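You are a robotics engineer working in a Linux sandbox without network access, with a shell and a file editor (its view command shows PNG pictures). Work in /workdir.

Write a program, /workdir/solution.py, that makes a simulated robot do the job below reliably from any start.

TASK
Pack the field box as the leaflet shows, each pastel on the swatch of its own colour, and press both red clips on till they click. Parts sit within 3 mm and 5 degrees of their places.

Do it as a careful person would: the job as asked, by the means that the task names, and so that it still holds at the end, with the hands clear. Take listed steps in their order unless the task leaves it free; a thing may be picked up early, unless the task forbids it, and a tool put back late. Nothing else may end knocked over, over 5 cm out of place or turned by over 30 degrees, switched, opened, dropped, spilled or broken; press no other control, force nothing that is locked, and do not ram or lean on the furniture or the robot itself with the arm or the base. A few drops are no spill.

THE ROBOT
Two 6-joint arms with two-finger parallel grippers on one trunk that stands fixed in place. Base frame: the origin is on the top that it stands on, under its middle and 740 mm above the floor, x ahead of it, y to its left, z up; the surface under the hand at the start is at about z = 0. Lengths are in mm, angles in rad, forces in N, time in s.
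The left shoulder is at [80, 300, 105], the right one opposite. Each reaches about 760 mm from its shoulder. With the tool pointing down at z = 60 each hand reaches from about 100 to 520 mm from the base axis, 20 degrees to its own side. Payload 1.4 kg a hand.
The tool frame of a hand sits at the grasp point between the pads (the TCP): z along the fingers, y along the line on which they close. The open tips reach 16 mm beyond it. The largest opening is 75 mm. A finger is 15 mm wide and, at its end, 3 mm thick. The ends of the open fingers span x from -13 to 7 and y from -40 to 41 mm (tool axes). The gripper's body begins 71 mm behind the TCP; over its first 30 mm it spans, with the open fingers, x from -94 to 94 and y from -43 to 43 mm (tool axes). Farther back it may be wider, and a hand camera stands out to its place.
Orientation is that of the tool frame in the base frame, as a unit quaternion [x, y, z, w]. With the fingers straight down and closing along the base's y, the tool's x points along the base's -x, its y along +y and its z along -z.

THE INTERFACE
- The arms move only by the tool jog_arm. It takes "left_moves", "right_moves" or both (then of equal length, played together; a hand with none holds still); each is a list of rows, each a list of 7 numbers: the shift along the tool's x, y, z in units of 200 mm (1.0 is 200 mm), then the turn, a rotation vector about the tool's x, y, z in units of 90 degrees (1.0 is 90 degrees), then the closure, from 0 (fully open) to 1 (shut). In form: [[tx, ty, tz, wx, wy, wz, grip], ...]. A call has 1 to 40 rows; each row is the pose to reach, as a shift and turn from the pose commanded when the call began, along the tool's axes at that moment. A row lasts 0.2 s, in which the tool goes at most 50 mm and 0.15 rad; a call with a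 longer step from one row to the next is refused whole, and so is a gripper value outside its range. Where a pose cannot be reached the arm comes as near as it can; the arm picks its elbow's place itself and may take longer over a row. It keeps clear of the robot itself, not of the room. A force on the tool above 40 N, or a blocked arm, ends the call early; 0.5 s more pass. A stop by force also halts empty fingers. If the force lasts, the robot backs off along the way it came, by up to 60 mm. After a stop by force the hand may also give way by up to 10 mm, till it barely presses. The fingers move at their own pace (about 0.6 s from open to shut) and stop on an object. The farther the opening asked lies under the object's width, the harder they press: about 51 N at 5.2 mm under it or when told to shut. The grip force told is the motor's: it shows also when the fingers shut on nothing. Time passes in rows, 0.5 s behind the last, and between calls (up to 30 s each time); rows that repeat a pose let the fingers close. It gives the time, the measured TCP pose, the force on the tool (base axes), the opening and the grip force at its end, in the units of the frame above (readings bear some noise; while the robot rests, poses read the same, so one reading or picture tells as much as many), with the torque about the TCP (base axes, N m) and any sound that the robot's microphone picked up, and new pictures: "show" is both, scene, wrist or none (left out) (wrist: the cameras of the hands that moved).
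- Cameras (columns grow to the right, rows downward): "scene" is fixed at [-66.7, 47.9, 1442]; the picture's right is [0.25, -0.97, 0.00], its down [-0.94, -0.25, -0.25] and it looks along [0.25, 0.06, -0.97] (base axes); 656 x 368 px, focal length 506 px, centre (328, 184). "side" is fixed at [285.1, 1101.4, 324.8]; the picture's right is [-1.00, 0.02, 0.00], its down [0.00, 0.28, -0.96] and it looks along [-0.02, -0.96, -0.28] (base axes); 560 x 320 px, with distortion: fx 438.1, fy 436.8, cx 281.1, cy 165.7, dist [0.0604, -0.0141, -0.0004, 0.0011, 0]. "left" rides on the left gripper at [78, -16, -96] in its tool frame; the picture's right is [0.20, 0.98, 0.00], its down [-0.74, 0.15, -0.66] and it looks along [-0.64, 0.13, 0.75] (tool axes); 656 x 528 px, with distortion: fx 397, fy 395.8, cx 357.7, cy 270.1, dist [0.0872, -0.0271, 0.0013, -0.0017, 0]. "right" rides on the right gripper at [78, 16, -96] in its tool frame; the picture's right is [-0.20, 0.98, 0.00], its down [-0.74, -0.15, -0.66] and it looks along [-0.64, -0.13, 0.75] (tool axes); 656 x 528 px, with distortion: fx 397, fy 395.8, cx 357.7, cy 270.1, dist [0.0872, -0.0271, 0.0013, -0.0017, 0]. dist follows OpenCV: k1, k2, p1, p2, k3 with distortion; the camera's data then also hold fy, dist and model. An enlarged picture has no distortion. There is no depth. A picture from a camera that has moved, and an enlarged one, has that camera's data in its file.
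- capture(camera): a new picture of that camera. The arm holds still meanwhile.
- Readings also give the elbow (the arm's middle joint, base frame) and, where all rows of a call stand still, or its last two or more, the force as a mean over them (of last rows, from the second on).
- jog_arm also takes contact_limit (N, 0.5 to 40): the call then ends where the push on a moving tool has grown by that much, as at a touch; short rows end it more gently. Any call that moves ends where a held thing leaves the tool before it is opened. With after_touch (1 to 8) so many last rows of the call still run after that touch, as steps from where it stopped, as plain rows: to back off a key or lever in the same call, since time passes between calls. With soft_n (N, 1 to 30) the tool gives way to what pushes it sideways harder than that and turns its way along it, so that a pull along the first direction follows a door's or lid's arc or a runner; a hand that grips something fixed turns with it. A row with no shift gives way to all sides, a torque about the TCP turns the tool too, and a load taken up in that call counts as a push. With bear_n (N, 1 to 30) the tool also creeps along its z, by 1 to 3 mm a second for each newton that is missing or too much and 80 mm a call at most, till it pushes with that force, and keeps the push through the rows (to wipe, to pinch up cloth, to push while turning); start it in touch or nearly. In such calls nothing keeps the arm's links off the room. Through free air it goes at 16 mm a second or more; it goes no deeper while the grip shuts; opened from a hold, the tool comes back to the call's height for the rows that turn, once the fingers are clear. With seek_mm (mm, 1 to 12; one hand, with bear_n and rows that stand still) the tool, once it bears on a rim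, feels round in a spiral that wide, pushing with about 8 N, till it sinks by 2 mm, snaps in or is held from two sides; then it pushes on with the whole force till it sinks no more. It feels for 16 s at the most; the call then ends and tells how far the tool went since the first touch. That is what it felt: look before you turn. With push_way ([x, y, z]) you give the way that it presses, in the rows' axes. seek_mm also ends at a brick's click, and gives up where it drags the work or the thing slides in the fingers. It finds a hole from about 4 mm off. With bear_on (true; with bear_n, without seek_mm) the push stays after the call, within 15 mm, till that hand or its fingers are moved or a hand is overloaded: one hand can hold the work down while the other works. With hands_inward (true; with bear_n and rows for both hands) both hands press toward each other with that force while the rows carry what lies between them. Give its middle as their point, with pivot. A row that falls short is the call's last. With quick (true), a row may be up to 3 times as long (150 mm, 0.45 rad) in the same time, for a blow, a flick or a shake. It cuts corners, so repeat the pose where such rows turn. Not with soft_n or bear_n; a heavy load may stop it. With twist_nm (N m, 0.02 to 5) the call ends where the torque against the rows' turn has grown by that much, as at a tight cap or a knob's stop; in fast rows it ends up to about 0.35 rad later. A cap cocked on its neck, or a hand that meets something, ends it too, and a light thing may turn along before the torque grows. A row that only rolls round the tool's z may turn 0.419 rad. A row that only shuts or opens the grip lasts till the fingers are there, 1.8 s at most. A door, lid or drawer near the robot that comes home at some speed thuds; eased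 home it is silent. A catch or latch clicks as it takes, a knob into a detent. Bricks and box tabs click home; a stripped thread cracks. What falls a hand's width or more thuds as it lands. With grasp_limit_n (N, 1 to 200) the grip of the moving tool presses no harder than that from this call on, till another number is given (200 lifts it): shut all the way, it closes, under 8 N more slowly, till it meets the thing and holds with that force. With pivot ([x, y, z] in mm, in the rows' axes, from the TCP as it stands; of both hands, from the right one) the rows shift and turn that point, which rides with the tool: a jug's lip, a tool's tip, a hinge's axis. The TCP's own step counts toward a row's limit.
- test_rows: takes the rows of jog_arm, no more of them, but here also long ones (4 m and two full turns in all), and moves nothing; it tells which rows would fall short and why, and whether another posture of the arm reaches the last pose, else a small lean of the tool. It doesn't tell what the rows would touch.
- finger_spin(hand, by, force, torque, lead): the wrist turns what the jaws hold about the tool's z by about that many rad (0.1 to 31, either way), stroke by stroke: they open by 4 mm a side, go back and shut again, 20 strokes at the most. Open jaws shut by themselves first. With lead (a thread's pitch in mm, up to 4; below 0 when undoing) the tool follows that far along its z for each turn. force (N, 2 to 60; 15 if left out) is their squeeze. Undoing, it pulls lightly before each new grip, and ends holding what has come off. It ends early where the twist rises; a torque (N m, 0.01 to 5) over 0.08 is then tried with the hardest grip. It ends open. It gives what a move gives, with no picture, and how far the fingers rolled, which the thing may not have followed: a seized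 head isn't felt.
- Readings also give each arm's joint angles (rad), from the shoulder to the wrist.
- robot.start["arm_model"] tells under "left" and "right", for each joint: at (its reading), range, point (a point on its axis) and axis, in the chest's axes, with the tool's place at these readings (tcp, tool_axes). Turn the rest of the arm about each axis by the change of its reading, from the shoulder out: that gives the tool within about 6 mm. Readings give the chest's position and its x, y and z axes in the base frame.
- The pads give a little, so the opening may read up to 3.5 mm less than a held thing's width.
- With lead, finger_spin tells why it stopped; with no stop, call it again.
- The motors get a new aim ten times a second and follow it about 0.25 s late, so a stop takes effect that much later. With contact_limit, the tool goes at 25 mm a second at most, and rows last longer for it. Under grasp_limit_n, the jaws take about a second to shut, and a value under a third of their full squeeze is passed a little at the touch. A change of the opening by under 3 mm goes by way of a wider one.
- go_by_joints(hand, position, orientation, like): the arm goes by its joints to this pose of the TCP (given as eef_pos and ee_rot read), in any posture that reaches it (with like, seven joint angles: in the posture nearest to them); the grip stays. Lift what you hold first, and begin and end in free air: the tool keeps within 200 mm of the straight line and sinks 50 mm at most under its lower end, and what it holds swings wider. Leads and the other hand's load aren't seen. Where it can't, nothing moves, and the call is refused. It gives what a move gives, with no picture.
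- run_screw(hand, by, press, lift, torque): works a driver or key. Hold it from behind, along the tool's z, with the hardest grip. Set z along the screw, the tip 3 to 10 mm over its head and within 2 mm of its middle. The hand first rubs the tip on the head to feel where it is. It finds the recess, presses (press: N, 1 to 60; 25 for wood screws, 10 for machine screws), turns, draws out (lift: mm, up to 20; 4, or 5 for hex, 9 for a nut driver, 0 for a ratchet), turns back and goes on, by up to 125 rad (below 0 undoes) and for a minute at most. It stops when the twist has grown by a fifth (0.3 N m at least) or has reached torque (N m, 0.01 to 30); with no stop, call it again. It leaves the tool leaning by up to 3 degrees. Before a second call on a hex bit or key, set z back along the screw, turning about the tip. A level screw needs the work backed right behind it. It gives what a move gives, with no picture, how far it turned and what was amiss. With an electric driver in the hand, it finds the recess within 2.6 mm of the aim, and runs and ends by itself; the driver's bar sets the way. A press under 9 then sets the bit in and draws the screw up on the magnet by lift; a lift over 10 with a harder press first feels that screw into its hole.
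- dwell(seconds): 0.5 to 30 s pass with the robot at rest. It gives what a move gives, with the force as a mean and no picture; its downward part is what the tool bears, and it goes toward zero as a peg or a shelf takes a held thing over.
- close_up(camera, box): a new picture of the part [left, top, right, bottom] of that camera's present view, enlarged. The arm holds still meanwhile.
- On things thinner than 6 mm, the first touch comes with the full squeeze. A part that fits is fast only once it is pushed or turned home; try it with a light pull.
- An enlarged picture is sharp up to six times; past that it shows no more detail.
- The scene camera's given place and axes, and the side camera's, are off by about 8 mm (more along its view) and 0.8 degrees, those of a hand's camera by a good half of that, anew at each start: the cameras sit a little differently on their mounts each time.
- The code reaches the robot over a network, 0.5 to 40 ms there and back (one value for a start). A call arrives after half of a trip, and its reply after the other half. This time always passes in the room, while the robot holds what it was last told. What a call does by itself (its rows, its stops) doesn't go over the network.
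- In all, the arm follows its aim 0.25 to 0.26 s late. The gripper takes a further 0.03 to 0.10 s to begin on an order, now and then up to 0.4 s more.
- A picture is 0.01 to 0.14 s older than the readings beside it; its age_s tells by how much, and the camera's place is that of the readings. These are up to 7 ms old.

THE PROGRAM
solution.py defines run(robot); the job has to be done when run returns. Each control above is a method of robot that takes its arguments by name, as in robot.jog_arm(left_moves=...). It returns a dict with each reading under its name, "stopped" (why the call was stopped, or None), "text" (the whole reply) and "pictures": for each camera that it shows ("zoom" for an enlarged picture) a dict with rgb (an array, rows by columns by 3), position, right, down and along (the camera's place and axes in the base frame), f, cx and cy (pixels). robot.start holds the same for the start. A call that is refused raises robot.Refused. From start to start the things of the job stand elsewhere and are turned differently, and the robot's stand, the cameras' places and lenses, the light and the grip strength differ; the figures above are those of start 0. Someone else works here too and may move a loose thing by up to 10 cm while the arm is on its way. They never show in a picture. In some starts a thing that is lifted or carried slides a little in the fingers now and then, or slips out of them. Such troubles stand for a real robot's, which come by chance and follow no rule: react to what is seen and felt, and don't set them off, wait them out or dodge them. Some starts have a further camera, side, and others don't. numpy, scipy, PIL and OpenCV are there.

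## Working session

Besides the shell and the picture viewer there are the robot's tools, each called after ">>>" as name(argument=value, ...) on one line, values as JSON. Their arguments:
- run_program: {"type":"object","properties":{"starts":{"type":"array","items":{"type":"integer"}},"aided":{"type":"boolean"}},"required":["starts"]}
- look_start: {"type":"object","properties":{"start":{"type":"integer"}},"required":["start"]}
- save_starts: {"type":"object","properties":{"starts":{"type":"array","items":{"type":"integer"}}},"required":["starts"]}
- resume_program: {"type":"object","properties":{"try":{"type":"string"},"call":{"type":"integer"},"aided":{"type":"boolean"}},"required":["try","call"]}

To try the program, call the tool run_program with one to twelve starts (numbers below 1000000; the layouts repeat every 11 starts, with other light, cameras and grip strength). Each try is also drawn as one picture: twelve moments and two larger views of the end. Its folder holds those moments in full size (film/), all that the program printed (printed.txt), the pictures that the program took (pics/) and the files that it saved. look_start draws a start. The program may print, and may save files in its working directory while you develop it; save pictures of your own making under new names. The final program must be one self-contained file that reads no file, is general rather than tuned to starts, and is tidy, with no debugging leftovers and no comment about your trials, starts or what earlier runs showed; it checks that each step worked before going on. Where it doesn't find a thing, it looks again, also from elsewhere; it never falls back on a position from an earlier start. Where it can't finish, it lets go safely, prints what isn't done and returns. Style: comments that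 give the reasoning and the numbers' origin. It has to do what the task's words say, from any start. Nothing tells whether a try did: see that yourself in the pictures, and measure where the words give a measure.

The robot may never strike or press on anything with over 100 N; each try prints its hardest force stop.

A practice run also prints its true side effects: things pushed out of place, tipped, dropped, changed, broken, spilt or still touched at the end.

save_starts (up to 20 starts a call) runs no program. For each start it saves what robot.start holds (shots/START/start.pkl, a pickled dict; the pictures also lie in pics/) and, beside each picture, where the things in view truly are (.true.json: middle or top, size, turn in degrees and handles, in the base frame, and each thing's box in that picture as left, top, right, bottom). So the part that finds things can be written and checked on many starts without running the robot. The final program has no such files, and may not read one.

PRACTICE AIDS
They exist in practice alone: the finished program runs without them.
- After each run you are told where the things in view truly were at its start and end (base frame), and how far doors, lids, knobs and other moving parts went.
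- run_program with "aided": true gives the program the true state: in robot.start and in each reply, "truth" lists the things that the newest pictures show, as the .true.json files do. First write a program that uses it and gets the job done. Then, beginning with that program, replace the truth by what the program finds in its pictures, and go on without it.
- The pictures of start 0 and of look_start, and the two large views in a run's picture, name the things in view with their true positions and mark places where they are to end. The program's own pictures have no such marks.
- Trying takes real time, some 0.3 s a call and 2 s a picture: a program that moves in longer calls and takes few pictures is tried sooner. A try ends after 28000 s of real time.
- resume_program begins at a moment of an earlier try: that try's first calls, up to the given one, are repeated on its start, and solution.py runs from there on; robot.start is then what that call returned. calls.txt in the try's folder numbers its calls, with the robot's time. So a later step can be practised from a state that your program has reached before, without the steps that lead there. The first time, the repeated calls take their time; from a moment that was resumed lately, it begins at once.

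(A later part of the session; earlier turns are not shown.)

```bash
cd /workdir; cat src/a_geom* src/b_kit* src/c_fit*
```

```text
"""Pack the field box: two dividers, twelve pastels, three covers, two clips.

The scene camera tells roughly where everything lies. The arms' readings are some degrees
off, so each arm is first calibrated on the box, and every grasp and every insertion is then
steered by fitting block models of the parts to the edges in that hand's own picture.
Lengths are in mm, angles in rad unless a name or call says degrees.
"""
import heapq
import itertools

import cv2
import numpy as np
from scipy.optimize import least_squares, linear_sum_assignment
from scipy.spatial import ConvexHull
from scipy.spatial.transform import Rotation


class Setback(Exception):
    """A step did not work; the scene is looked at anew and the step tried again."""


# ---------------------------------------------------------------- poses (4 x 4 matrices)

def rot(vector):
    return cv2.Rodrigues(np.asarray(vector, float))[0]


def rotvec(R):
    return Rotation.from_matrix(R).as_rotvec()


def pose(place=(0, 0, 0), R=np.eye(3)):
    T = np.eye(4)
    T[:3, :3], T[:3, 3] = R, place
    return T


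def turn(x=0, y=0, z=0):
    """A pure turn, given as a rotation vector in degrees."""
    return pose(R=rot(np.radians([x, y, z])))


def inv(T):
    return pose(-T[:3, :3].T @ T[:3, 3], T[:3, :3].T)


def apply(T, points):
    return np.asarray(points, float) @ T[:3, :3].T + T[:3, 3]


def nudge(step):
    """The pose for six numbers: a shift, then a rotation vector."""
    return pose(step[:3], rot(step[3:]))


def gap(A, B):
    """The six numbers that lead from A to B, in A's axes."""
    D = inv(A) @ B
    return np.r_[D[:3, 3], rotvec(D[:3, :3])]


def spread(x, y, z, roll, pitch, yaw):
    """Standard deviations of a pose, given in mm and degrees."""
    return np.r_[x, y, z, np.radians([roll, pitch, yaw])]


def unit(v):
    return v / (np.linalg.norm(v, axis=-1, keepdims=True) + 1e-9)


def grid(*axes):
    return np.stack(np.meshgrid(*axes, indexing='ij'), -1).reshape(-1, len(axes))


def heading(T):
    return np.degrees(np.arctan2(T[1, 0], T[0, 0]))


def levelled(T, like):
    """T's place and heading, with the height and tilt of another pose."""
    return pose((*(T - like)[:2, 3], 0)) @ like @ turn(z=heading(T) - heading(like))


DOWN = turn(y=180)      # the tool with its fingers straight down, closing along y


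# ---------------------------------------------------------------- the kit
# Every part is a stack of blocks with its origin in the middle of its underside and x along
# its length. Sizes and colours (sRGB, on a face that looks up) were measured in close-ups.

WALNUT, FOAM, PAPER = (119, 91, 77), (87, 89, 95), (145, 133, 110)
BRASS, PLYWOOD, LIME = (180, 140, 55), (185, 164, 127), (209, 190, 156)
LINING, CLIP_RED, FINGER_GREY = (38, 38, 40), (156, 62, 59), (52, 52, 52)
BOARD, BOARD_TOP = (170, 150, 116), 8           # the board that most of the kit lies on
PALETTE = {                                     # in the leaflet's order, bay after bay
    'pink': (212, 141, 173), 'red': (186, 50, 56), 'orange': (196, 114, 49),
    'yellow': (212, 186, 50), 'purple': (110, 65, 154), 'blue': (47, 83, 187),
    'teal': (41, 146, 151), 'green': (71, 138, 69), 'black': (41, 41, 44),
    'brown': (107, 70, 51), 'grey': (133, 134, 140), 'white': (218, 218, 215)}

BAY, ROW = 92, 33                               # pitch of the bays (x) and of the pockets (y)
FLOOR, SWATCH, FOAM_TOP, RIM = 8, 12.3, 19.8, 39.8      # heights in the box
POCKETS = grid([-BAY, 0, BAY], ROW * (np.arange(4) - 1.5))


def block(x, y, z, colour, radius=0.3):
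    """Low corner, high corner, colour, edge radius. A lone number spans both sides of 0."""
    x, y = ((-v, v) if np.isscalar(v) else sorted(v) for v in (x, y))
    return (x[0], y[0], z[0], x[1], y[1], z[1], *colour, radius)


def box_blocks():
    """The empty box. Its lead-in chamfers (1.5 wide, 3 deep) are modelled as steps."""
    blocks = [block(144, 84, (0, FLOOR), WALNUT)]
    for s in (-1, 1):
        blocks += [block((s * 134.8, s * 144), 84, (FLOOR, RIM - 3), WALNUT),
                   block((s * 136.3, s * 144), 84, (FLOOR, RIM), WALNUT),
                   block(136.3, (s * 79.3, s * 84), (FLOOR, RIM), WALNUT)]
        for x, u in grid([-BAY / 2, BAY / 2], [-1, 1]):
            blocks.append(block((x + u * 12.9, x + u * 16.8), (s * 84, s * 88), (20, RIM), BRASS))
    for x in (-BAY, 0, BAY):
        low, high = max(x - 42.6, -134.8), min(x + 42.6, 134.8)
        for s in (-1, 1):
            blocks += [block((low, high), (s * 75, s * 79.3), (FLOOR, RIM - 3), WALNUT),
                       block((low + 1.5, high - 1.5), (s * 76.5, s * 79.3), (FLOOR, RIM), WALNUT),
                       block((x + s * 29.2, low if s < 0 else high), 75, (FLOOR, FOAM_TOP), FOAM)]
        ribs = np.r_[-75, grid(POCKETS[:4, 1], [-9.5, 9.5]).sum(1), 75].reshape(-1, 2)
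        blocks += [block((x - 29.2, x + 29.2), rib, (FLOOR, FOAM_TOP), FOAM) for rib in ribs]
        blocks.append(block((x - 30, x + 30), 70, (FLOOR, SWATCH - 0.1), FOAM))
    blocks += [block((x - 28, x + 28), (y - 8.7, y + 8.7), (FLOOR, SWATCH), PAPER, 0)
               for x, y in POCKETS]
    return np.array(blocks)


def swatch_colour(part):
    """A swatch is a scribble with about a fifth of the paper showing."""
    return 0.8 * part.mark[6:9] + 0.2 * np.array(PAPER)


def pastel_blocks(colour):
    return np.array([block(28, 8.5, (0, 17), colour, 1.5)])


BOX = box_blocks()
DIVIDER = np.array([block(78, 3, (0, 30), LIME, 0.4)])
COVER = np.array([block(73.9, 41.9, (0, 9), LINING, 1.5), block(74, 42, (6, 10), PLYWOOD, 0.5),
                  block(22, 7, (10, 28), WALNUT, 1.5)])
CLIP = np.array([block(88.3, 12, (16, 20), CLIP_RED, 0.8), block(25, 6, (20, 34), CLIP_RED, 1.5)]
                + [block((s * 84.8, s * 88.3), 12, (0, 16), CLIP_RED) for s in (-1, 1)])
RACK = np.array([block(86, 16, (0, 11), BOARD)])        # the rails that a divider stands between
BOX_HULL = np.array([block(144, 84, (0, SWATCH), WALNUT)]       # coarse, for keeping clear
                    + [block((s * 134.8, s * 144), 84, (0, RIM), WALNUT) for s in (-1, 1)]
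                    + [block(144, (s * 75, s * 86), (0, RIM), WALNUT) for s in (-1, 1)])


class Part:
    """A thing to be packed, what is known of it, and how it is handled.

    seat    its pose in the box when packed
    mark    the block whose top face it is searched by
    hold    the block that the fingers hold it by; `tip`: the fingertips' height on it
    along   how far from the middle it may be held, toward the end that the camera is on
    entry   how far above its seat it first meets the box
    """

    def __init__(self, kind, name, blocks, seat, mark, hold, tip, along, entry, force):
        self.kind, self.name, self.blocks, self.seat = kind, name, blocks, seat
        self.mark, self.hold, self.tip, self.along = blocks[mark], blocks[hold], tip, along
        self.entry, self.force = entry, force
        # Held by the ends of its handle, a cover or clip lies across the hand's picture, which
        # then shows both of its ends and both walls. Held by the sides, only one end would show.
        self.side = 90 if kind in ('cover', 'clip') else 0
        self.T = None           # where it lies loose, if that is known
        self.last = None        # else where it was lost sight of
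        self.origin = None      # where it lay when it was last taken up
        self.misses = 0         # how often it has failed to go in
        self.packed = False


KINDS = 'divider', 'pastel', 'cover', 'clip'     # the leaflet's four steps


def kit():
    """All parts in the leaflet's order."""
    def across(x, z):
        return pose((x, 0, z)) @ turn(z=90)
    # A divider is held off its middle so that the camera sees one end. A pastel is held by its
    # upper half, which stands out of the foam, and gently, being chalk.
    return ([Part('divider', f'divider {k + 1}', DIVIDER, across(x, FLOOR), 0, 0, 15, (24, 32), RIM - FLOOR, 30)
             for k, x in enumerate((-BAY / 2, BAY / 2))]
            + [Part('pastel', f'{name} pastel', pastel_blocks(colour), pose((x, y, SWATCH)), 0, 0, 8,
                    (0, -9, 9, -17, 17), FOAM_TOP - SWATCH, 15)
               for (name, colour), (x, y) in zip(PALETTE.items(), POCKETS)]
            + [Part('cover', f'cover {k + 1}', COVER, across(x, RIM - 10), 2, 2, 13.5, (0,), 10, 30)
               for k, x in enumerate((-BAY, 0, BAY))]
            + [Part('clip', f'clip {k + 1}', CLIP, across(x, RIM - 16), 0, 1, 22.5, (0,), 16, 45)
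               for k, x in enumerate((-BAY / 2, BAY / 2))])


def moved(blocks, T):
    """Blocks after a shift and quarter turns."""
    a, b = apply(T, blocks[:, :3]), apply(T, blocks[:, 3:6])
    return np.c_[np.minimum(a, b), np.maximum(a, b), blocks[:, 6:]]


def corners(blocks):
    return np.array([list(itertools.product(*zip(b[:3], b[3:6]))) for b in blocks])


def block_gap(points, T, blocks):
    """Distance from the points to the nearest of these blocks; negative inside."""
    p = apply(inv(T), points)[:, None]
    d = np.maximum(blocks[:, :3] - p, p - blocks[:, 3:6])
    return (np.linalg.norm(d.clip(0), axis=2) + d.max(2).clip(max=0)).min()


# The outline of a finger as its camera sees it, from the root over the tip and back along the
# fin: tool x, distance outward from the pad, tool z.
FINGER = np.array([
    (7, 25, -53), (7, 7.9, -13.3), (7, 2.6, 14), (3.1, 2.4, 15.8), (-0.3, 0, 16), (-3.3, 0, 15.3),
    (-6.6, 0, 13.5), (-11.2, 0, 7.1), (-16.1, 0, 2.6), (-20.7, 0.35, -3.3), (-25.6, 0.55, -9),
    (-32, 1.2, -13.6), (-36, 1.3, -20), (-40.7, 1.65, -26), (-46.4, 2, -31.8)])


def finger(points, side, opening):
    return (np.asarray(points, float) + [0, opening / 2, 0]) * [1, side, 1]


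def hand_points(opening):
    """Points on the hand's underside, closer together toward the fingertips."""
    slices = [(15.5, -3, 4, 2.6), (13, -7, 7, 3), (7, -11, 7, 4.2), (2.5, -16, 7, 5), (-3, -21, 7, 6),
              (-9, -26, 7, 7), (-14, -32, 7, 8.2), (-20, -36, 7, 11), (-26, -41, 7, 13.5),
              (-32, -47, 7, 16), (-39, -66, 7, 19), (-46, -85, 7, 22), (-55, -90, 7, 25)]
    side = np.vstack([grid(np.linspace(a, b, int((b - a) / 7) + 2), [0, thick], [z]) for z, a, b, thick in slices])
    body = grid(np.linspace(-96, 20, 9), np.linspace(-45, 45, 7), [-68, -105])
    camera = grid([62, 78, 94], [-30, -15, 0, 15, 30], [-80, -112])
    return np.vstack([finger(side, -1, opening), finger(side, 1, opening), body, camera])


def hand_solids(opening):
    """Convex pieces, as their corners in the tool frame, that block the hand camera's view."""
    tip = np.r_[FINGER[1:10], [(7, 0, 16), (7, 0, -13.3), (-25, 6, -13.3)]]
    root = np.r_[FINGER[:2], FINGER[9:], [(7, 0, -13.3), (7, 0, -60), (7, 25, -60), (-85, 2, -46),
                                          (-85, 25, -55), (-25, 6, -13.3), (-85, 0, -60)]]
    body = grid([-140, -12], [-70, 70], [-58, -150])
    return [finger(p, s, opening) for p in (tip, root) for s in (-1, 1)] + [body]


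# ---------------------------------------------------------------- fitting models to pictures

class View:
    """A picture without lens distortion, and the pose T of its camera."""

    def __init__(self, image, focal, centre, T, valid, gain=1.0):
        self.focal, self.centre = np.array(focal, float), np.array(centre, float)
        self.T, self.raw, self.valid, self.gain = T, image, valid, gain
        self.image = cv2.GaussianBlur(image / np.float32(gain), (0, 0), 0.7)    # against grain
        self.solids = []        # whatever hides the scene, as half-spaces in the camera's frame

    @classmethod
    def of(cls, picture, T=None, gain=1.0):
        image = picture['rgb']
        valid = np.ones(image.shape[:2], np.uint8)
        focal = picture['f'], picture.get('fy', picture['f'])
        centre = picture['cx'] - 0.5, picture['cy'] - 0.5       # OpenCV counts pixel middles
        if 'dist' in picture:
            K = np.array([[focal[0], 0, centre[0]], [0, focal[1], centre[1]], [0, 0, 1]])
            maps = cv2.initUndistortRectifyMap(K, np.array(picture['dist'], float), None, K,
                                               valid.shape[::-1], cv2.CV_32FC1)
            image = cv2.remap(image, *maps, cv2.INTER_CUBIC, borderMode=cv2.BORDER_REPLICATE)
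            valid = cv2.remap(valid, *maps, cv2.INTER_NEAREST)
        return cls(image, focal, centre, camera_pose(picture) if T is None else T, valid, gain)

    def project(self, points):
        p = apply(inv(self.T), points)
        return p[..., :2] / np.maximum(p[..., 2:], 1) * self.focal + self.centre

    def rays(self, pixels):
        xy = (np.asarray(pixels, float) - self.centre) / self.focal
        return np.concatenate([xy, np.ones_like(xy[..., :1])], -1) @ self.T[:3, :3].T

    def on_level(self, pixels, z):
        d = self.rays(pixels)
        return self.T[:3, 3] + d * (z - self.T[2, 3]) / np.minimum(d[..., 2:], -1e-3)

    def colours(self, pixels):
        return sample(self.image, pixels)

    def hide(self, T, solids):
        """From now on skip what lies behind these convex pieces, given in the frame T."""
        self.solids += [ConvexHull(apply(inv(self.T) @ T, s)).equations for s in solids]

    def sees(self, points, margin=1.0):
        seen = sample(self.valid, self.project(points), cv2.INTER_NEAREST) > 0
        p = apply(inv(self.T), points)
        for planes in self.solids:
            rate = p @ planes[:, :3].T
            t = (margin - planes[:, 3]) / np.where(abs(rate) < 1e-9, 1e-9, rate)
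            enter = np.where(rate < 0, t, 0).max(1)
            seen &= enter > np.where(rate >= 0, t, 1).min(1).clip(max=1)
        return seen & (p[:, 2] > 20)


def camera_pose(picture):
    U, _, V = np.linalg.svd(np.c_[picture['right'], picture['down'], picture['along']])
    return pose(picture['position'], U @ V)


def sample(image, pixels, mode=cv2.INTER_LINEAR):
    """The image's values at any array of pixels; 0 outside of it."""
    pixels = np.asarray(pixels, np.float32)
    shape = pixels.shape[:-1] + image.shape[2:]
    if not pixels.size:
        return np.zeros(shape, image.dtype)
    rows = pixels.reshape(-1, pixels.shape[-2] if pixels.ndim > 2 else 1, 2)
    return cv2.remap(image, rows, None, mode).reshape(shape)


def cast(blocks, eye, points):
    """For the rays from the eye through the points: the block hit first (-1: none), and
    the colour seen there, with upright faces at 0.6 of a top face's brightness."""
    d = points - eye
    slope = (1 / np.where(abs(d) < 1e-9, 1e-9, d)).T
    depth, which, top = np.full(len(d), np.inf), np.full(len(d), -1), np.zeros(len(d), bool)
    for k, b in enumerate(blocks):
        low, high = (b[:3] - eye)[:, None] * slope, (b[3:6] - eye)[:, None] * slope
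        near = np.minimum(low, high)
        enter = near.max(0)
        hit = (enter <= np.maximum(low, high).min(0)) & (enter > 0) & (enter < depth)
        depth[hit], which[hit], top[hit] = enter[hit], k, near[2, hit] == enter[hit]
    return which, blocks[which, 6:9] * np.where(top, 1, 0.6)[:, None]


def likeness(seen, colour):
    """1 where a colour seen could be this one, shaded or with some glare; toward 0 where not."""
    colour = np.asarray(colour, np.float32)
    hue, tint = (c - c.mean(-1, keepdims=True) for c in (seen, colour))
    level = (seen.mean(-1) + 10) / (colour.mean(-1) + 10)
    shade = level.clip(0.4, 1.4)
    size = np.linalg.norm(tint, axis=-1)
    share = ((hue * tint).sum(-1) / (size ** 2 + 1)).clip(0.55 * shade.clip(max=1), 1.3 * shade)
    off = np.linalg.norm(hue - share[..., None] * tint, axis=-1)
    allowed = 4 + shade * (0.09 * colour.mean(-1) + 0.14 * size)
    return 1 / (1 + (off / allowed) ** 4 + (np.log(level / shade) / 0.35) ** 2)


class Edges:
    """Points on the edges of a model that a view should show, with the colours on both sides."""

    def __init__(self, view, T, points, along, outward, inner, outer):
        keep = view.sees(apply(T, points + outward)) & view.sees(apply(T, points - outward))
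        self.view = view
        self.points, self.along, self.outward = points[keep], along[keep], outward[keep]
        self.inner, self.outer = inner[keep], outer[keep]       # outer is nan where not known

    @classmethod
    def of_blocks(cls, view, T, blocks, others=None):
        """The blocks' edges every 3 mm; `others` hide and back them but are not fitted."""
        eye = apply(inv(T), view.T[:3, 3])
        rows = []
        for k, b in enumerate(blocks):
            for axis in range(3):
                half = (b[3 + axis] - b[axis]) / 2 - b[9] - 1
                count = int(half / 1.5)
                steps = ((np.arange(count) + 0.5) / max(count, 1) * 2 - 1) * half
                rows.append(grid([k], [axis], [-1, 1], [-1, 1], steps))
        k, axis, s1, s2, step = np.vstack(rows).T
        k, axis = k.astype(int), axis.astype(int)
        b, along = blocks[k], np.eye(3)[axis]
        n1, n2 = np.eye(3)[(axis + 1) % 3] * s1[:, None], np.eye(3)[(axis + 2) % 3] * s2[:, None]
        radius = b[:, 9:]
        core = (b[:, :3] + b[:, 3:6]) / 2 + along * step[:, None]
        core += ((b[:, 3:6] - b[:, :3]) / 2 - radius) * (n1 + n2)
        front1, front2 = (((eye - core) * n).sum(1, keepdims=True) > radius for n in (n1, n2))
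        outward = unit(np.cross(along, eye - core))
        outward *= np.sign((outward * np.where(front1, n2, n1)).sum(1, keepdims=True))
        # A rounded edge shows at its middle between two faces in view, else at its outline.
        points = core + radius * np.where(front1 & front2, (n1 + n2) / np.sqrt(2), outward)
        keep = (front1 | front2)[:, 0]
        keep[keep] = view.sees(apply(T, points[keep]))
        k, points, along, outward, radius = (a[keep] for a in (k, points, along, outward, radius))

        scene = blocks if others is None else np.vstack([blocks, others])
        pixel = np.linalg.norm(points - eye, axis=1, keepdims=True) / view.focal[0]
        keep = cast(scene, eye, points - outward * 0.05)[0] == k
        points, along, outward, radius, pixel = (a[keep] for a in (points, along, outward, radius, pixel))
        inner = cast(scene, eye, points - outward * 1.6 * pixel)[1]
        behind, outer = cast(scene, eye, points + outward * (1.6 * pixel + 0.42 * radius))
        keep = (behind < 0) | (np.linalg.norm(outer - inner, axis=1) > 20)
        outer[behind < 0] = np.nan
        return cls(view, T, *(a[keep] for a in (points, along, outward, inner, outer)))

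    def scan(self, T, reach):
        """Rate the places up to `reach` mm to both sides of each point as its edge (0 to 1)."""
        view, R = self.view, T[:3, :3]
        points = apply(T, self.points)
        self.at = view.project(points)
        tangent = unit(view.project(points + 0.1 * self.along @ R.T) - self.at)
        self.normal = tangent[:, ::-1] * [-1, 1]
        rate = ((view.project(points + 0.1 * self.outward @ R.T) - self.at) * self.normal).sum(1)
        self.normal *= np.sign(rate)[:, None]
        self.scale = abs(rate) * 10                                     # pixels per mm
        n = int(2 * reach * np.median(self.scale)) + 2
        self.offsets = np.arange(-n, n + 1) / 2                         # half-pixel steps
        line = self.at[:, None] + np.arange(-n - 5, n + 6)[:, None] / 2 * self.normal[:, None]
        seen = sum(view.colours(line + a * tangent[:, None]) for a in (-1.5, 0, 1.5)) / 3
        step = seen[:, 7:-3] - seen[:, 3:-7]
        known = ~np.isnan(self.outer[:, 0])
        self.strength = np.empty(step.shape[:2], np.float32)
        # Between two known colours the step must go the right way; against an unknown
        # background, the inner side must have the part's colour and the outer rather not.
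        change = (self.outer - self.inner)[known]
        full = np.linalg.norm(change, axis=1, keepdims=True).clip(40, 110) * 0.3
        self.strength[known] = (step[known] * unit(change)[:, None]).sum(2).clip(0) / full
        like = likeness(seen[~known], self.inner[~known, None])
        self.strength[~known] = (np.linalg.norm(step[~known], axis=2) / 18
                                 * like[:, :-10] * (1 - 0.5 * like[:, 10:]))
        inside = sample(view.valid, line, cv2.INTER_NEAREST)
        self.strength *= inside[:, :-10] * inside[:, 10:]

    def match(self, T, reach):
        """The plane through the camera and the best edge near each point, and a weight."""
        self.scan(T, reach)
        s, index = self.strength, np.arange(len(self.at))
        peak = (s[:, 1:-1] >= s[:, :-2]) & (s[:, 1:-1] > s[:, 2:])
        near = np.exp(-(self.offsets[1:-1] / (reach * self.scale[:, None] + 1)) ** 2)
        merit = peak * s[:, 1:-1].clip(max=1.5) * near
        k = merit.argmax(1) + 1
        before, best, after = s[index, k - 1], s[index, k], s[index, k + 1]
        offset = self.offsets[k] + ((before - after) / (before - 2 * best + after - 1e-9) / 4).clip(-1, 1)
        rays = self.view.rays(self.at + offset[:, None] * self.normal)
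        self.planes = unit(np.cross(rays, self.along @ T[:3, :3].T))
        self.weight = (merit.max(1) > 0) * ((best - 0.2) / 0.6).clip(0, 1)

    def misses(self, T):
        return ((apply(T, self.points) - self.view.T[:3, 3]) * self.planes).sum(1)


class Fit:
    """The pose T of a model that best explains the edges in some views, near a guess.

    `edges` gives the model's Edges for a view and a pose. `doubt` holds the standard deviations
    of the guess in the model's own axes. `support` is the share of the edges that were found
    where they should be; `sure` is the inverse covariance that the views alone give.
    """

    def __init__(self, views, edges, guess, doubt, start=None, reach=4.0, normal=2):
        self.T = guess if start is None else start
        self.support, self.count, self.sure = 0.0, 0, np.zeros((6, 6))
        for stage, width in enumerate([reach * 0.7 ** k for k in range(9) if reach * 0.7 ** k > 1] + [0.8]):
            if stage % 3 == 0:
                self.sets = [e for e in (edges(v, self.T) for v in views) if len(e.points) > 3]
                if not self.sets:
                    return
                if stage == 0 and start is None:
                    self.T = self.search(doubt, normal)
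            for e in self.sets:
                e.match(self.T, width)
            for _ in range(3):
                self.improve(guess, doubt, width / 2)
        found = np.concatenate([e.weight * (abs(e.misses(self.T)) < 0.5 + 0.7 / e.scale) for e in self.sets])
        self.support, self.count = found.mean(), len(found)

    def search(self, doubt, normal):
        """Try all shifts and turns within 2.5 deviations in the plane across one of the model's
        axes: the ground's plane for a part that lies, the pads' plane for one that is held."""
        e = self.sets[0]
        lever = np.r_[1, 1, 1, np.linalg.norm(np.cross(e.points[:, None], np.eye(3)), axis=2).max(0)]
        ways = [(normal + 1) % 3, (normal + 2) % 3, normal + 3]
        span = 2.5 * (doubt * lever)[ways]
        pitch = max(1.0, span.max() / 9)
        tries = grid(*(np.arange(-(s // pitch), s // pitch + 1) * pitch for s in span)) / lever[ways]
        e.scan(self.T, np.hypot(*span[:2]) + span[2] / 2)
        pick = slice(None, None, len(e.points) // 300 + 1)
        width = int(pitch * np.median(e.scale)) * 2 + 1
        merit = cv2.blur(cv2.dilate(e.strength[pick].clip(max=1), np.ones((1, width))), (width, 1))
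        rates = np.c_[e.outward, np.cross(e.points, e.outward)][:, ways] * e.scale[:, None] * 2
        columns = (tries @ rates[pick].T + len(e.offsets) / 2).astype(int).clip(0, len(e.offsets) - 1)
        score = merit[np.arange(len(merit)), columns].mean(1)
        step = np.zeros(6)
        step[ways] = tries[(score - 0.004 * ((tries / doubt[ways]) ** 2).sum(1)).argmax()]
        return self.T @ nudge(step)

    def improve(self, guess, doubt, tolerance):
        """One robust Gauss-Newton step. A point counts as good to 0.7 mm, although it is found
        far more finely, because neighbours share the model's errors."""
        self.sure, pull = np.zeros((6, 6)), np.zeros(6)
        for e in self.sets:
            miss, normals = e.misses(self.T), e.planes @ self.T[:3, :3]
            J = np.c_[normals, np.cross(e.points, normals)]
            weight = e.weight / (1 + (miss / tolerance) ** 2) / 0.7 ** 2
            self.sure += J.T @ (J * weight[:, None])
            pull -= J.T @ (weight * miss)
        pull += gap(self.T, guess) / doubt ** 2
        self.T = self.T @ nudge(np.linalg.solve(self.sure + np.diag(doubt ** -2.0), pull))


def fit_blocks(views, blocks, guess, doubt, others=None, **options):
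    return Fit(views, lambda v, T: Edges.of_blocks(v, T, blocks, others), guess, doubt, **options)
```

```bash
cd /workdir; cat src/d_find* ; 
```

```text
# ---------------------------------------------------------------- finding parts anywhere

class Overhead(View):
    """Pictures from one place, joined and turned into a view straight down on a region."""
    LEVEL = 20          # about the height of the parts' tops
    PIXEL = 1.25        # mm; a divider's top is then five pixels wide

    def __init__(self, views, low, high):
        eye = views[0].T[:3, 3]
        size = tuple(int(n) for n in (np.array(high) - low) / self.PIXEL)
        focal = (eye[2] - self.LEVEL) / self.PIXEL
        self.T, self.focal = pose(eye) @ turn(x=180), np.array([focal, focal])
        self.centre = np.array([eye[0] - low[0], high[1] - eye[1]]) / self.PIXEL
        image, valid = np.zeros((size[1], size[0], 3), np.uint8), np.zeros(size[::-1], np.uint8)
        rays = self.rays([(0, 0), (1, 0), (0, 1)])
        for v in views:
            K = np.array([[v.focal[0], 0, v.centre[0]], [0, v.focal[1], v.centre[1]], [0, 0, 1]])
            H = K @ v.T[:3, :3].T @ np.c_[rays[1] - rays[0], rays[2] - rays[0], rays[0]]
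            inner = cv2.erode(v.valid, np.ones((5, 5)), borderValue=0)
            seen = cv2.warpPerspective(inner, H, size, flags=cv2.WARP_INVERSE_MAP) > 0
            image[seen] = cv2.warpPerspective(v.raw, H, size, flags=cv2.WARP_INVERSE_MAP | cv2.INTER_CUBIC)[seen]
            valid[seen] = 1
        super().__init__(image, self.focal, self.centre, self.T, valid, views[0].gain)
        self.known, self.leaflets = np.zeros_like(valid), np.zeros_like(valid)      # not searched
        # For 16 directions: how clear an edge runs across it at or next to each pixel, 0 to 15.
        gx, gy = (cv2.Sobel(self.image, cv2.CV_32F, *d, scale=1 / 8) for d in ((1, 0), (0, 1)))
        xx, xy, yy = (cv2.transform(a * b, np.ones((1, 3))) for a, b in ((gx, gx), (gx, gy), (gy, gy)))
        self.across = []
        for angle in np.arange(16) * np.pi / 16:
            c, s = float(np.cos(angle)), float(np.sin(angle))
            power = 3 * (c * c * xx + 2 * c * s * xy + s * s * yy) - 2 * (xx + yy)
            clear = np.sqrt(power.clip(0))
            clear = (16.5 * clear / (clear + 7)).clip(max=15).astype(np.uint8)
            self.across.append(cv2.dilate(clear, np.ones((3, 3))))

    def rule_out(self, T, blocks):
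        """Nothing else is to be found where this thing lies."""
        self.hide(T, corners(blocks))
        outline = cv2.convexHull(self.project(apply(T, corners(blocks))).reshape(-1, 2).astype(np.int32))
        cv2.fillConvexPoly(self.known, outline, 1)

    def rectangles(self, top, count, ground=BOARD_TOP / 2):
        """The best places for the top face of this block, as (score, pose) with its part
        standing at that height. An edge behind a known thing counts as half seen."""
        level = top[5] + ground
        half = (top[3:5] - top[9] / 3) * self.focal[0] / (self.T[2, 3] - level)
        pad = int(np.hypot(*half)) + 2
        maps = [np.pad(np.where(self.known, 8, m), pad) for m in self.across]
        rows, columns = self.valid.shape
        best, which = np.zeros((rows, columns), np.uint16), np.zeros((rows, columns), np.uint8)
        angles = np.linspace(0, np.pi, int(min(half[0], 70) * 1.2), endpoint=False)
        for index, angle in enumerate(angles):
            axes = np.array([[np.cos(angle), np.sin(angle)], [-np.sin(angle), np.cos(angle)]])
            pairs = []
            for k in (0, 1):
                edge = maps[int(round(angle / np.pi * 16) + 8 * k) % 16]
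                sides = []
                for sign in (-1, 1):
                    total = np.zeros((rows, columns), np.uint8)
                    for t in np.linspace(-1, 1, 8) * max(half[1 - k] - 3, 0.5):
                        u, v = np.round(pad + sign * half[k] * axes[k] + t * axes[1 - k]).astype(int)
                        total += edge[v:v + rows, u:u + columns]
                    sides.append(total)
                pairs.append(cv2.multiply(*sides, scale=1 / 60))
            score = cv2.multiply(*pairs, dtype=cv2.CV_16U)
            which = cv2.max(which, cv2.compare(score, best, cv2.CMP_GT) & index)
            best = cv2.max(best, score)
        best[cv2.erode(self.leaflets | self.known, np.ones((7, 7))) > 0] = 0
        found = []
        for _ in range(count):
            _, score, _, (u, v) = cv2.minMaxLoc(best)
            cv2.circle(best, (u, v), int(min(half[1], 12)) + 3, 0, -1)
            place = self.on_level((u, v), level) - [0, 0, top[5]]
            found.append(((score / 240 ** 2) ** 0.25, pose(place) @ turn(z=-np.degrees(angles[which[v, u]]))))
        return found


class Plan(Overhead):
    """The scene camera's view of the table, which also tells free ground from clutter."""

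    def __init__(self, views, low, high):
        super().__init__(views, low, high)
        self.grounds = self.bare_ground()
        if self.grounds[1].any():       # the board serves as the colour reference
            self.image *= np.float32(BOARD / np.median(self.image[self.grounds[1] > 0], 0)).clip(0.6, 1.6)
        self.stands = []        # pose and blocks of the leaflets and of the wall behind them
        self.find_leaflets()

    def bare_ground(self):
        """Masks of the two commonest tints within the arms' easy reach: table and board.
        Tints are used since shadows and patches of sun change them little."""
        smooth = cv2.blur(self.image, (3, 3)) + 3
        tint = (smooth[..., :2] / smooth.sum(2, keepdims=True) * 200).astype(np.uint8)
        rest = (self.valid > 0) & (smooth[..., 1] > 35)
        reach = int(self.project((500, 0, self.LEVEL))[0])
        masks = []
        for _ in range(2):
            counts = cv2.calcHist([tint[:, :reach]], [0, 1], rest[:, :reach].astype(np.uint8), [200, 200], [0, 200] * 2)
            peak = np.array(cv2.minMaxLoc(cv2.GaussianBlur(counts, (0, 0), 1))[3][::-1])
            mask = rest & (np.linalg.norm((tint - peak.astype(np.float32)) / [6, 3.5], axis=2) < 1)
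            masks.append((np.linalg.norm(peak - 200 * np.array(BOARD[:2]) / sum(BOARD)), mask))
            rest = rest & ~mask
        return [mask.astype(np.uint8) for _, mask in sorted(masks, key=lambda m: -m[0])]

    def find_leaflets(self):
        """A leaflet is a big patch of white beyond the board (x = 520) and the parked arms, with
        holes where its pictures are. It is 300 mm high and leans back by 33 degrees from its
        lower edge, toward a wall."""
        white = self.image.min(2) > np.maximum(0.82 * self.image.max(2), 112)
        white = cv2.morphologyEx(white & ~(self.grounds[0] | self.grounds[1]), cv2.MORPH_OPEN, np.ones((3, 3)))
        outlines = cv2.findContours(cv2.dilate(white, np.ones((3, 3))), cv2.RETR_EXTERNAL, cv2.CHAIN_APPROX_SIMPLE)[0]
        for hull in map(cv2.convexHull, outlines):
            if cv2.contourArea(hull) > 5000 and self.on_level(hull.mean((0, 1)), 0)[0] > 520:
                cv2.fillConvexPoly(self.leaflets, hull, 1)
                outline = self.on_level(cv2.approxPolyDP(hull, 6, True)[:, 0], 0)
                foot = outline[outline[:, 0] < outline[:, 0].min() + 25]
                T = pose((foot[:, 0].mean(), 0, 0))
                sheet = block((0, 150), (foot[:, 1].min(), foot[:, 1].max()), (0, 300), PAPER)
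                self.stands += [(T @ turn(y=33), np.array([sheet])),
                                (T, np.array([block((175, 400), 2000, (0, 1000), PAPER)]))]

    def ground_shares(self, points):
        """How many of these points show the bare table, and how many the bare board."""
        pixels = self.project(points)
        return np.array([sample(mask, pixels, cv2.INTER_NEAREST).mean() for mask in self.grounds])

    def even(self, points):
        """Whether no edge runs through these points."""
        pixels = self.project(points)
        return (np.max([sample(m, pixels, cv2.INTER_NEAREST) for m in self.across[::2]], 0) > 7).mean() < 0.04

    def grounded(self, T, blocks):
        """T moved along the line of sight to the height of the ground round the part."""
        table, board = self.ground_shares(apply(T, ring(blocks))) + 0.01
        sight = T[:3, 3] - self.T[:3, 3]
        return pose(sight * (BOARD_TOP * board / (table + board) - T[2, 3]) / sight[2]) @ T

    def map_clutter(self):
        """Note how far it is to the big things that are neither ground nor known."""
        other = self.valid & ~(self.grounds[0] | self.grounds[1] | cv2.dilate(self.known, np.ones((5, 5))))
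        other = cv2.morphologyEx(other & ~self.leaflets, cv2.MORPH_CLOSE, np.ones((5, 5)))
        other = cv2.morphologyEx(other, cv2.MORPH_OPEN, np.ones((29, 29)))      # stains are smaller
        self.clutter = cv2.distanceTransform((other == 0).astype(np.uint8), cv2.DIST_L2, 3) * self.PIXEL

    def clutter_gap(self, points):
        """How far points keep from the leaflets and from that clutter: cloths, 45 mm high."""
        pixels = self.project(points * [1, 1, 0]).clip(0, np.array(self.valid.shape[::-1]) - 1.01)
        return min([np.maximum(sample(self.clutter, pixels), points[:, 2] - 45).min()]
                   + [block_gap(points, T, blocks) for T, blocks in self.stands])


def colour_at(view, T, x, y, z):
    """The median colour on a patch of a part, or None where it is hidden."""
    points = apply(T, grid(x, y, [z]))
    points = points[view.sees(points)]
    return np.median(view.colours(view.project(points)), 0) if len(points) > 3 else None


def swatch_colours(view, box):
    return [colour_at(view, box, np.linspace(x - 13, x + 13, 9), [y - 3, y, y + 3], SWATCH) for x, y in POCKETS]


def colour_distance(seen, colour):
    """In deviations. Sun and shade change the brightness by some 13 %, the tint by some 5 %."""
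    sheen = 15 + 0.3 * np.max(colour, -1, keepdims=True)      # swamps a strong colour's weak channels
    d = np.log(seen + sheen) - np.log(colour + sheen)
    level = d.mean(-1, keepdims=True)
    return np.sqrt((((d - level) / 0.05) ** 2).sum(-1) + (level[..., 0] / 0.13) ** 2)


def surface(view, T, blocks):
    """Points spread over the box that are in view, and the colours that they should show."""
    points = grid(np.arange(-150, 151, 5.3), np.arange(-90, 91, 4.1), [FOAM_TOP])
    points = points[view.sees(apply(T, points), 3)]
    which, colours = cast(blocks, apply(inv(T), view.T[:3, 3]), points)
    return apply(T, points[which >= 0]), colours[which >= 0]


def camera_gain(view, T):
    """By how much a camera shows the empty box's foam and walls brighter, per colour."""
    points, colours = surface(view, T, BOX)
    plain = (colours == FOAM).all(1) | (colours == WALNUT).all(1)
    return view.gain * np.median(view.colours(view.project(points[plain])) / colours[plain], 0)


def colour_misfit(seen, colours):
    """The share of many points whose tint or relative brightness is wrong, from logarithms."""
    level = (seen - colours).mean(-1, keepdims=True)
    tint = (((seen - colours - level) / 0.2) ** 2).sum(-1, keepdims=True)
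    return (tint + ((level - np.median(level, -2, keepdims=True)) / 0.5) ** 2).clip(max=1).mean((-2, -1))


def pocket_off(view, T, blocks):
    """Whether the box's colours fit better one pocket or one bay away, where edges look the same."""
    misfits = []
    for shift in ((0, 0, 0), (0, ROW, 0), (0, -ROW, 0), (BAY, 0, 0), (-BAY, 0, 0)):
        points, colours = surface(view, T @ pose(shift), blocks)
        seen = view.colours(view.project(points))
        misfits.append(colour_misfit(np.log(seen + 15), np.log(colours + 15)) if len(points) > 100 else 1)
    return min(misfits) < 0.8 * misfits[0]


def match_box(view, T, blocks, doubt):
    """The pose near T at which the box's colours fit the picture best. Its edges alone would not
    do from afar, since they repeat with the pockets. Random poses are tried, the best kept and
    varied, each time by less; a variation is sized by how far it moves the picture."""
    points, colours = surface(view, T, blocks)
    if len(points) < 50:
        return T
    random = np.random.default_rng(0)
    pick = random.permutation(len(points))[:350]
    points, colours = apply(inv(T), points[pick]), np.log(colours[pick] + 15).astype(np.float32)
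    rates = np.array([view.project(apply(T @ nudge(step / 100), points)) - view.project(apply(T, points))
                      for step in np.diag(doubt)]).reshape(6, -1) * 100

    def misfit(image, steps):
        moves = steps * doubt
        placed = points @ Rotation.from_rotvec(moves[:, 3:]).as_matrix().transpose(0, 2, 1) + moves[:, None, :3]
        return colour_misfit(sample(image, view.project(apply(T, placed))), colours) + 0.001 * (steps ** 2).sum(1)
    best = np.zeros((1, 6))
    for pixels, count in ((1000, 5000), (16, 2000), (11, 1500), (7, 1000), (4, 600), (2, 400)):
        shape = np.linalg.inv(rates @ rates.T / len(points) / (pixels / 2) ** 2 + np.eye(6))
        steps = np.resize(best, (count, 6)) + random.multivariate_normal(np.zeros(6), shape, count)
        image = np.log(cv2.GaussianBlur(view.image, (0, 0), min(pixels / 4, 4)) + 15)
        costs = np.concatenate([misfit(image, some) for some in np.split(steps, count // 50)])
        best = steps[np.argsort(costs)[:count // 50]]
    return T @ nudge(best[0] * doubt)


def footprint(blocks, margin, step=6.0):
    """Points that cover the ground under these blocks and a margin round them."""
    low, high = blocks[:, :2].min(0) - margin, blocks[:, 3:5].max(0) + margin
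    return grid(*(np.linspace(a, b, int((b - a) / step) + 2) for a, b in zip(low, high)), [0])


def ring(blocks):
    points = footprint(blocks, 16)
    return points[(abs(points[:, :2]) > blocks[:, 3:5].max(0) + 7).any(1)]


def top_points(part):
    """Points on the face that a part is searched by, clear of its edges."""
    x, y, z = part.mark[3:6]
    return grid(np.linspace(5 - x, x - 5, 9), np.linspace(-1, 1, 3) * max(y - 5, 1), [z])


def paint(view, points):
    """The colour of a patch and how mottled it is (1: as by grain), or None if it is mostly hidden.
    A part is of one colour all over, which tells it from swatches and print."""
    seen = view.colours(view.project(points[view.sees(points)]))
    if len(seen) < 0.35 * len(points):
        return None, np.inf
    colour = np.median(seen, 0)
    return colour, np.percentile(np.linalg.norm(seen - colour, axis=1), 75) / (0.06 * colour.max() + 5)


def sightings(plan, parts):
    """Where the plan shows these parts of one kind: a pose or None for each."""
    model = parts[0]
    patch, surround = top_points(model), ring(model.blocks)
    colours = np.array([p.mark[6:9] for p in parts])
    found = []
    for shape, T in plan.rectangles(model.mark, 250 if model.kind in ('pastel', 'cover') else 60):
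        colour, mottle = paint(plan, apply(T, patch))
        # Bare ground round it tells a part from pictures on the leaflets and from the box.
        cost = 8 * (1 - shape) + 8 * max(0.55 - plan.ground_shares(apply(T, surround)).sum(), 0)
        if colour is not None:
            found.append((cost + min(mottle, 3) + min(colour_distance(colour, colours).min(), 3), cost, colour, T))
    kept = []
    for _, cost, colour, T in sorted(found, key=lambda f: f[0])[:3 * len(parts) + 10]:
        blocks = pastel_blocks(colour) if model.kind == 'pastel' else model.blocks
        fit = fit_blocks([plan], blocks, plan.grounded(T, blocks), spread(2.5, 2, 1, 2, 3, 3), reach=3)
        colour, mottle = paint(plan, apply(fit.T, patch))
        if colour is not None:
            kept.append((cost + 1.5 * mottle + 8 * (1 - fit.support), colour, fit.T))
    kept.sort(key=lambda f: f[0] + colour_distance(f[1], colours).min())
    apart = []
    for cost, colour, T in kept:
        size = model.blocks[:, 3:5].max(0) * [1.7, 1.5] + [0, 3]
        if all((abs(apply(inv(other), T[:3, 3])[:2]) > size).any() for _, _, other in apart):
            apart.append((cost, colour, T))
    costs = np.array([cost + colour_distance(colour, colours) for cost, colour, _ in apart]).reshape(-1, len(parts))
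    for column, part in enumerate(parts):       # parts that look alike keep their places
        for row, (_, _, T) in enumerate(apart):
            costs[row, column] -= 0.2 * (part.T is not None and np.linalg.norm(gap(part.T, T)[:3]) < 20)
    costs = np.vstack([costs, np.full((len(parts),) * 2, 11.0)])        # rows for "not seen"
    rows, columns = linear_sum_assignment(costs)
    poses = [None] * len(parts)
    for row, column in zip(rows, columns):
        poses[column] = apart[row][2] if row < len(apart) else None
    return poses
```

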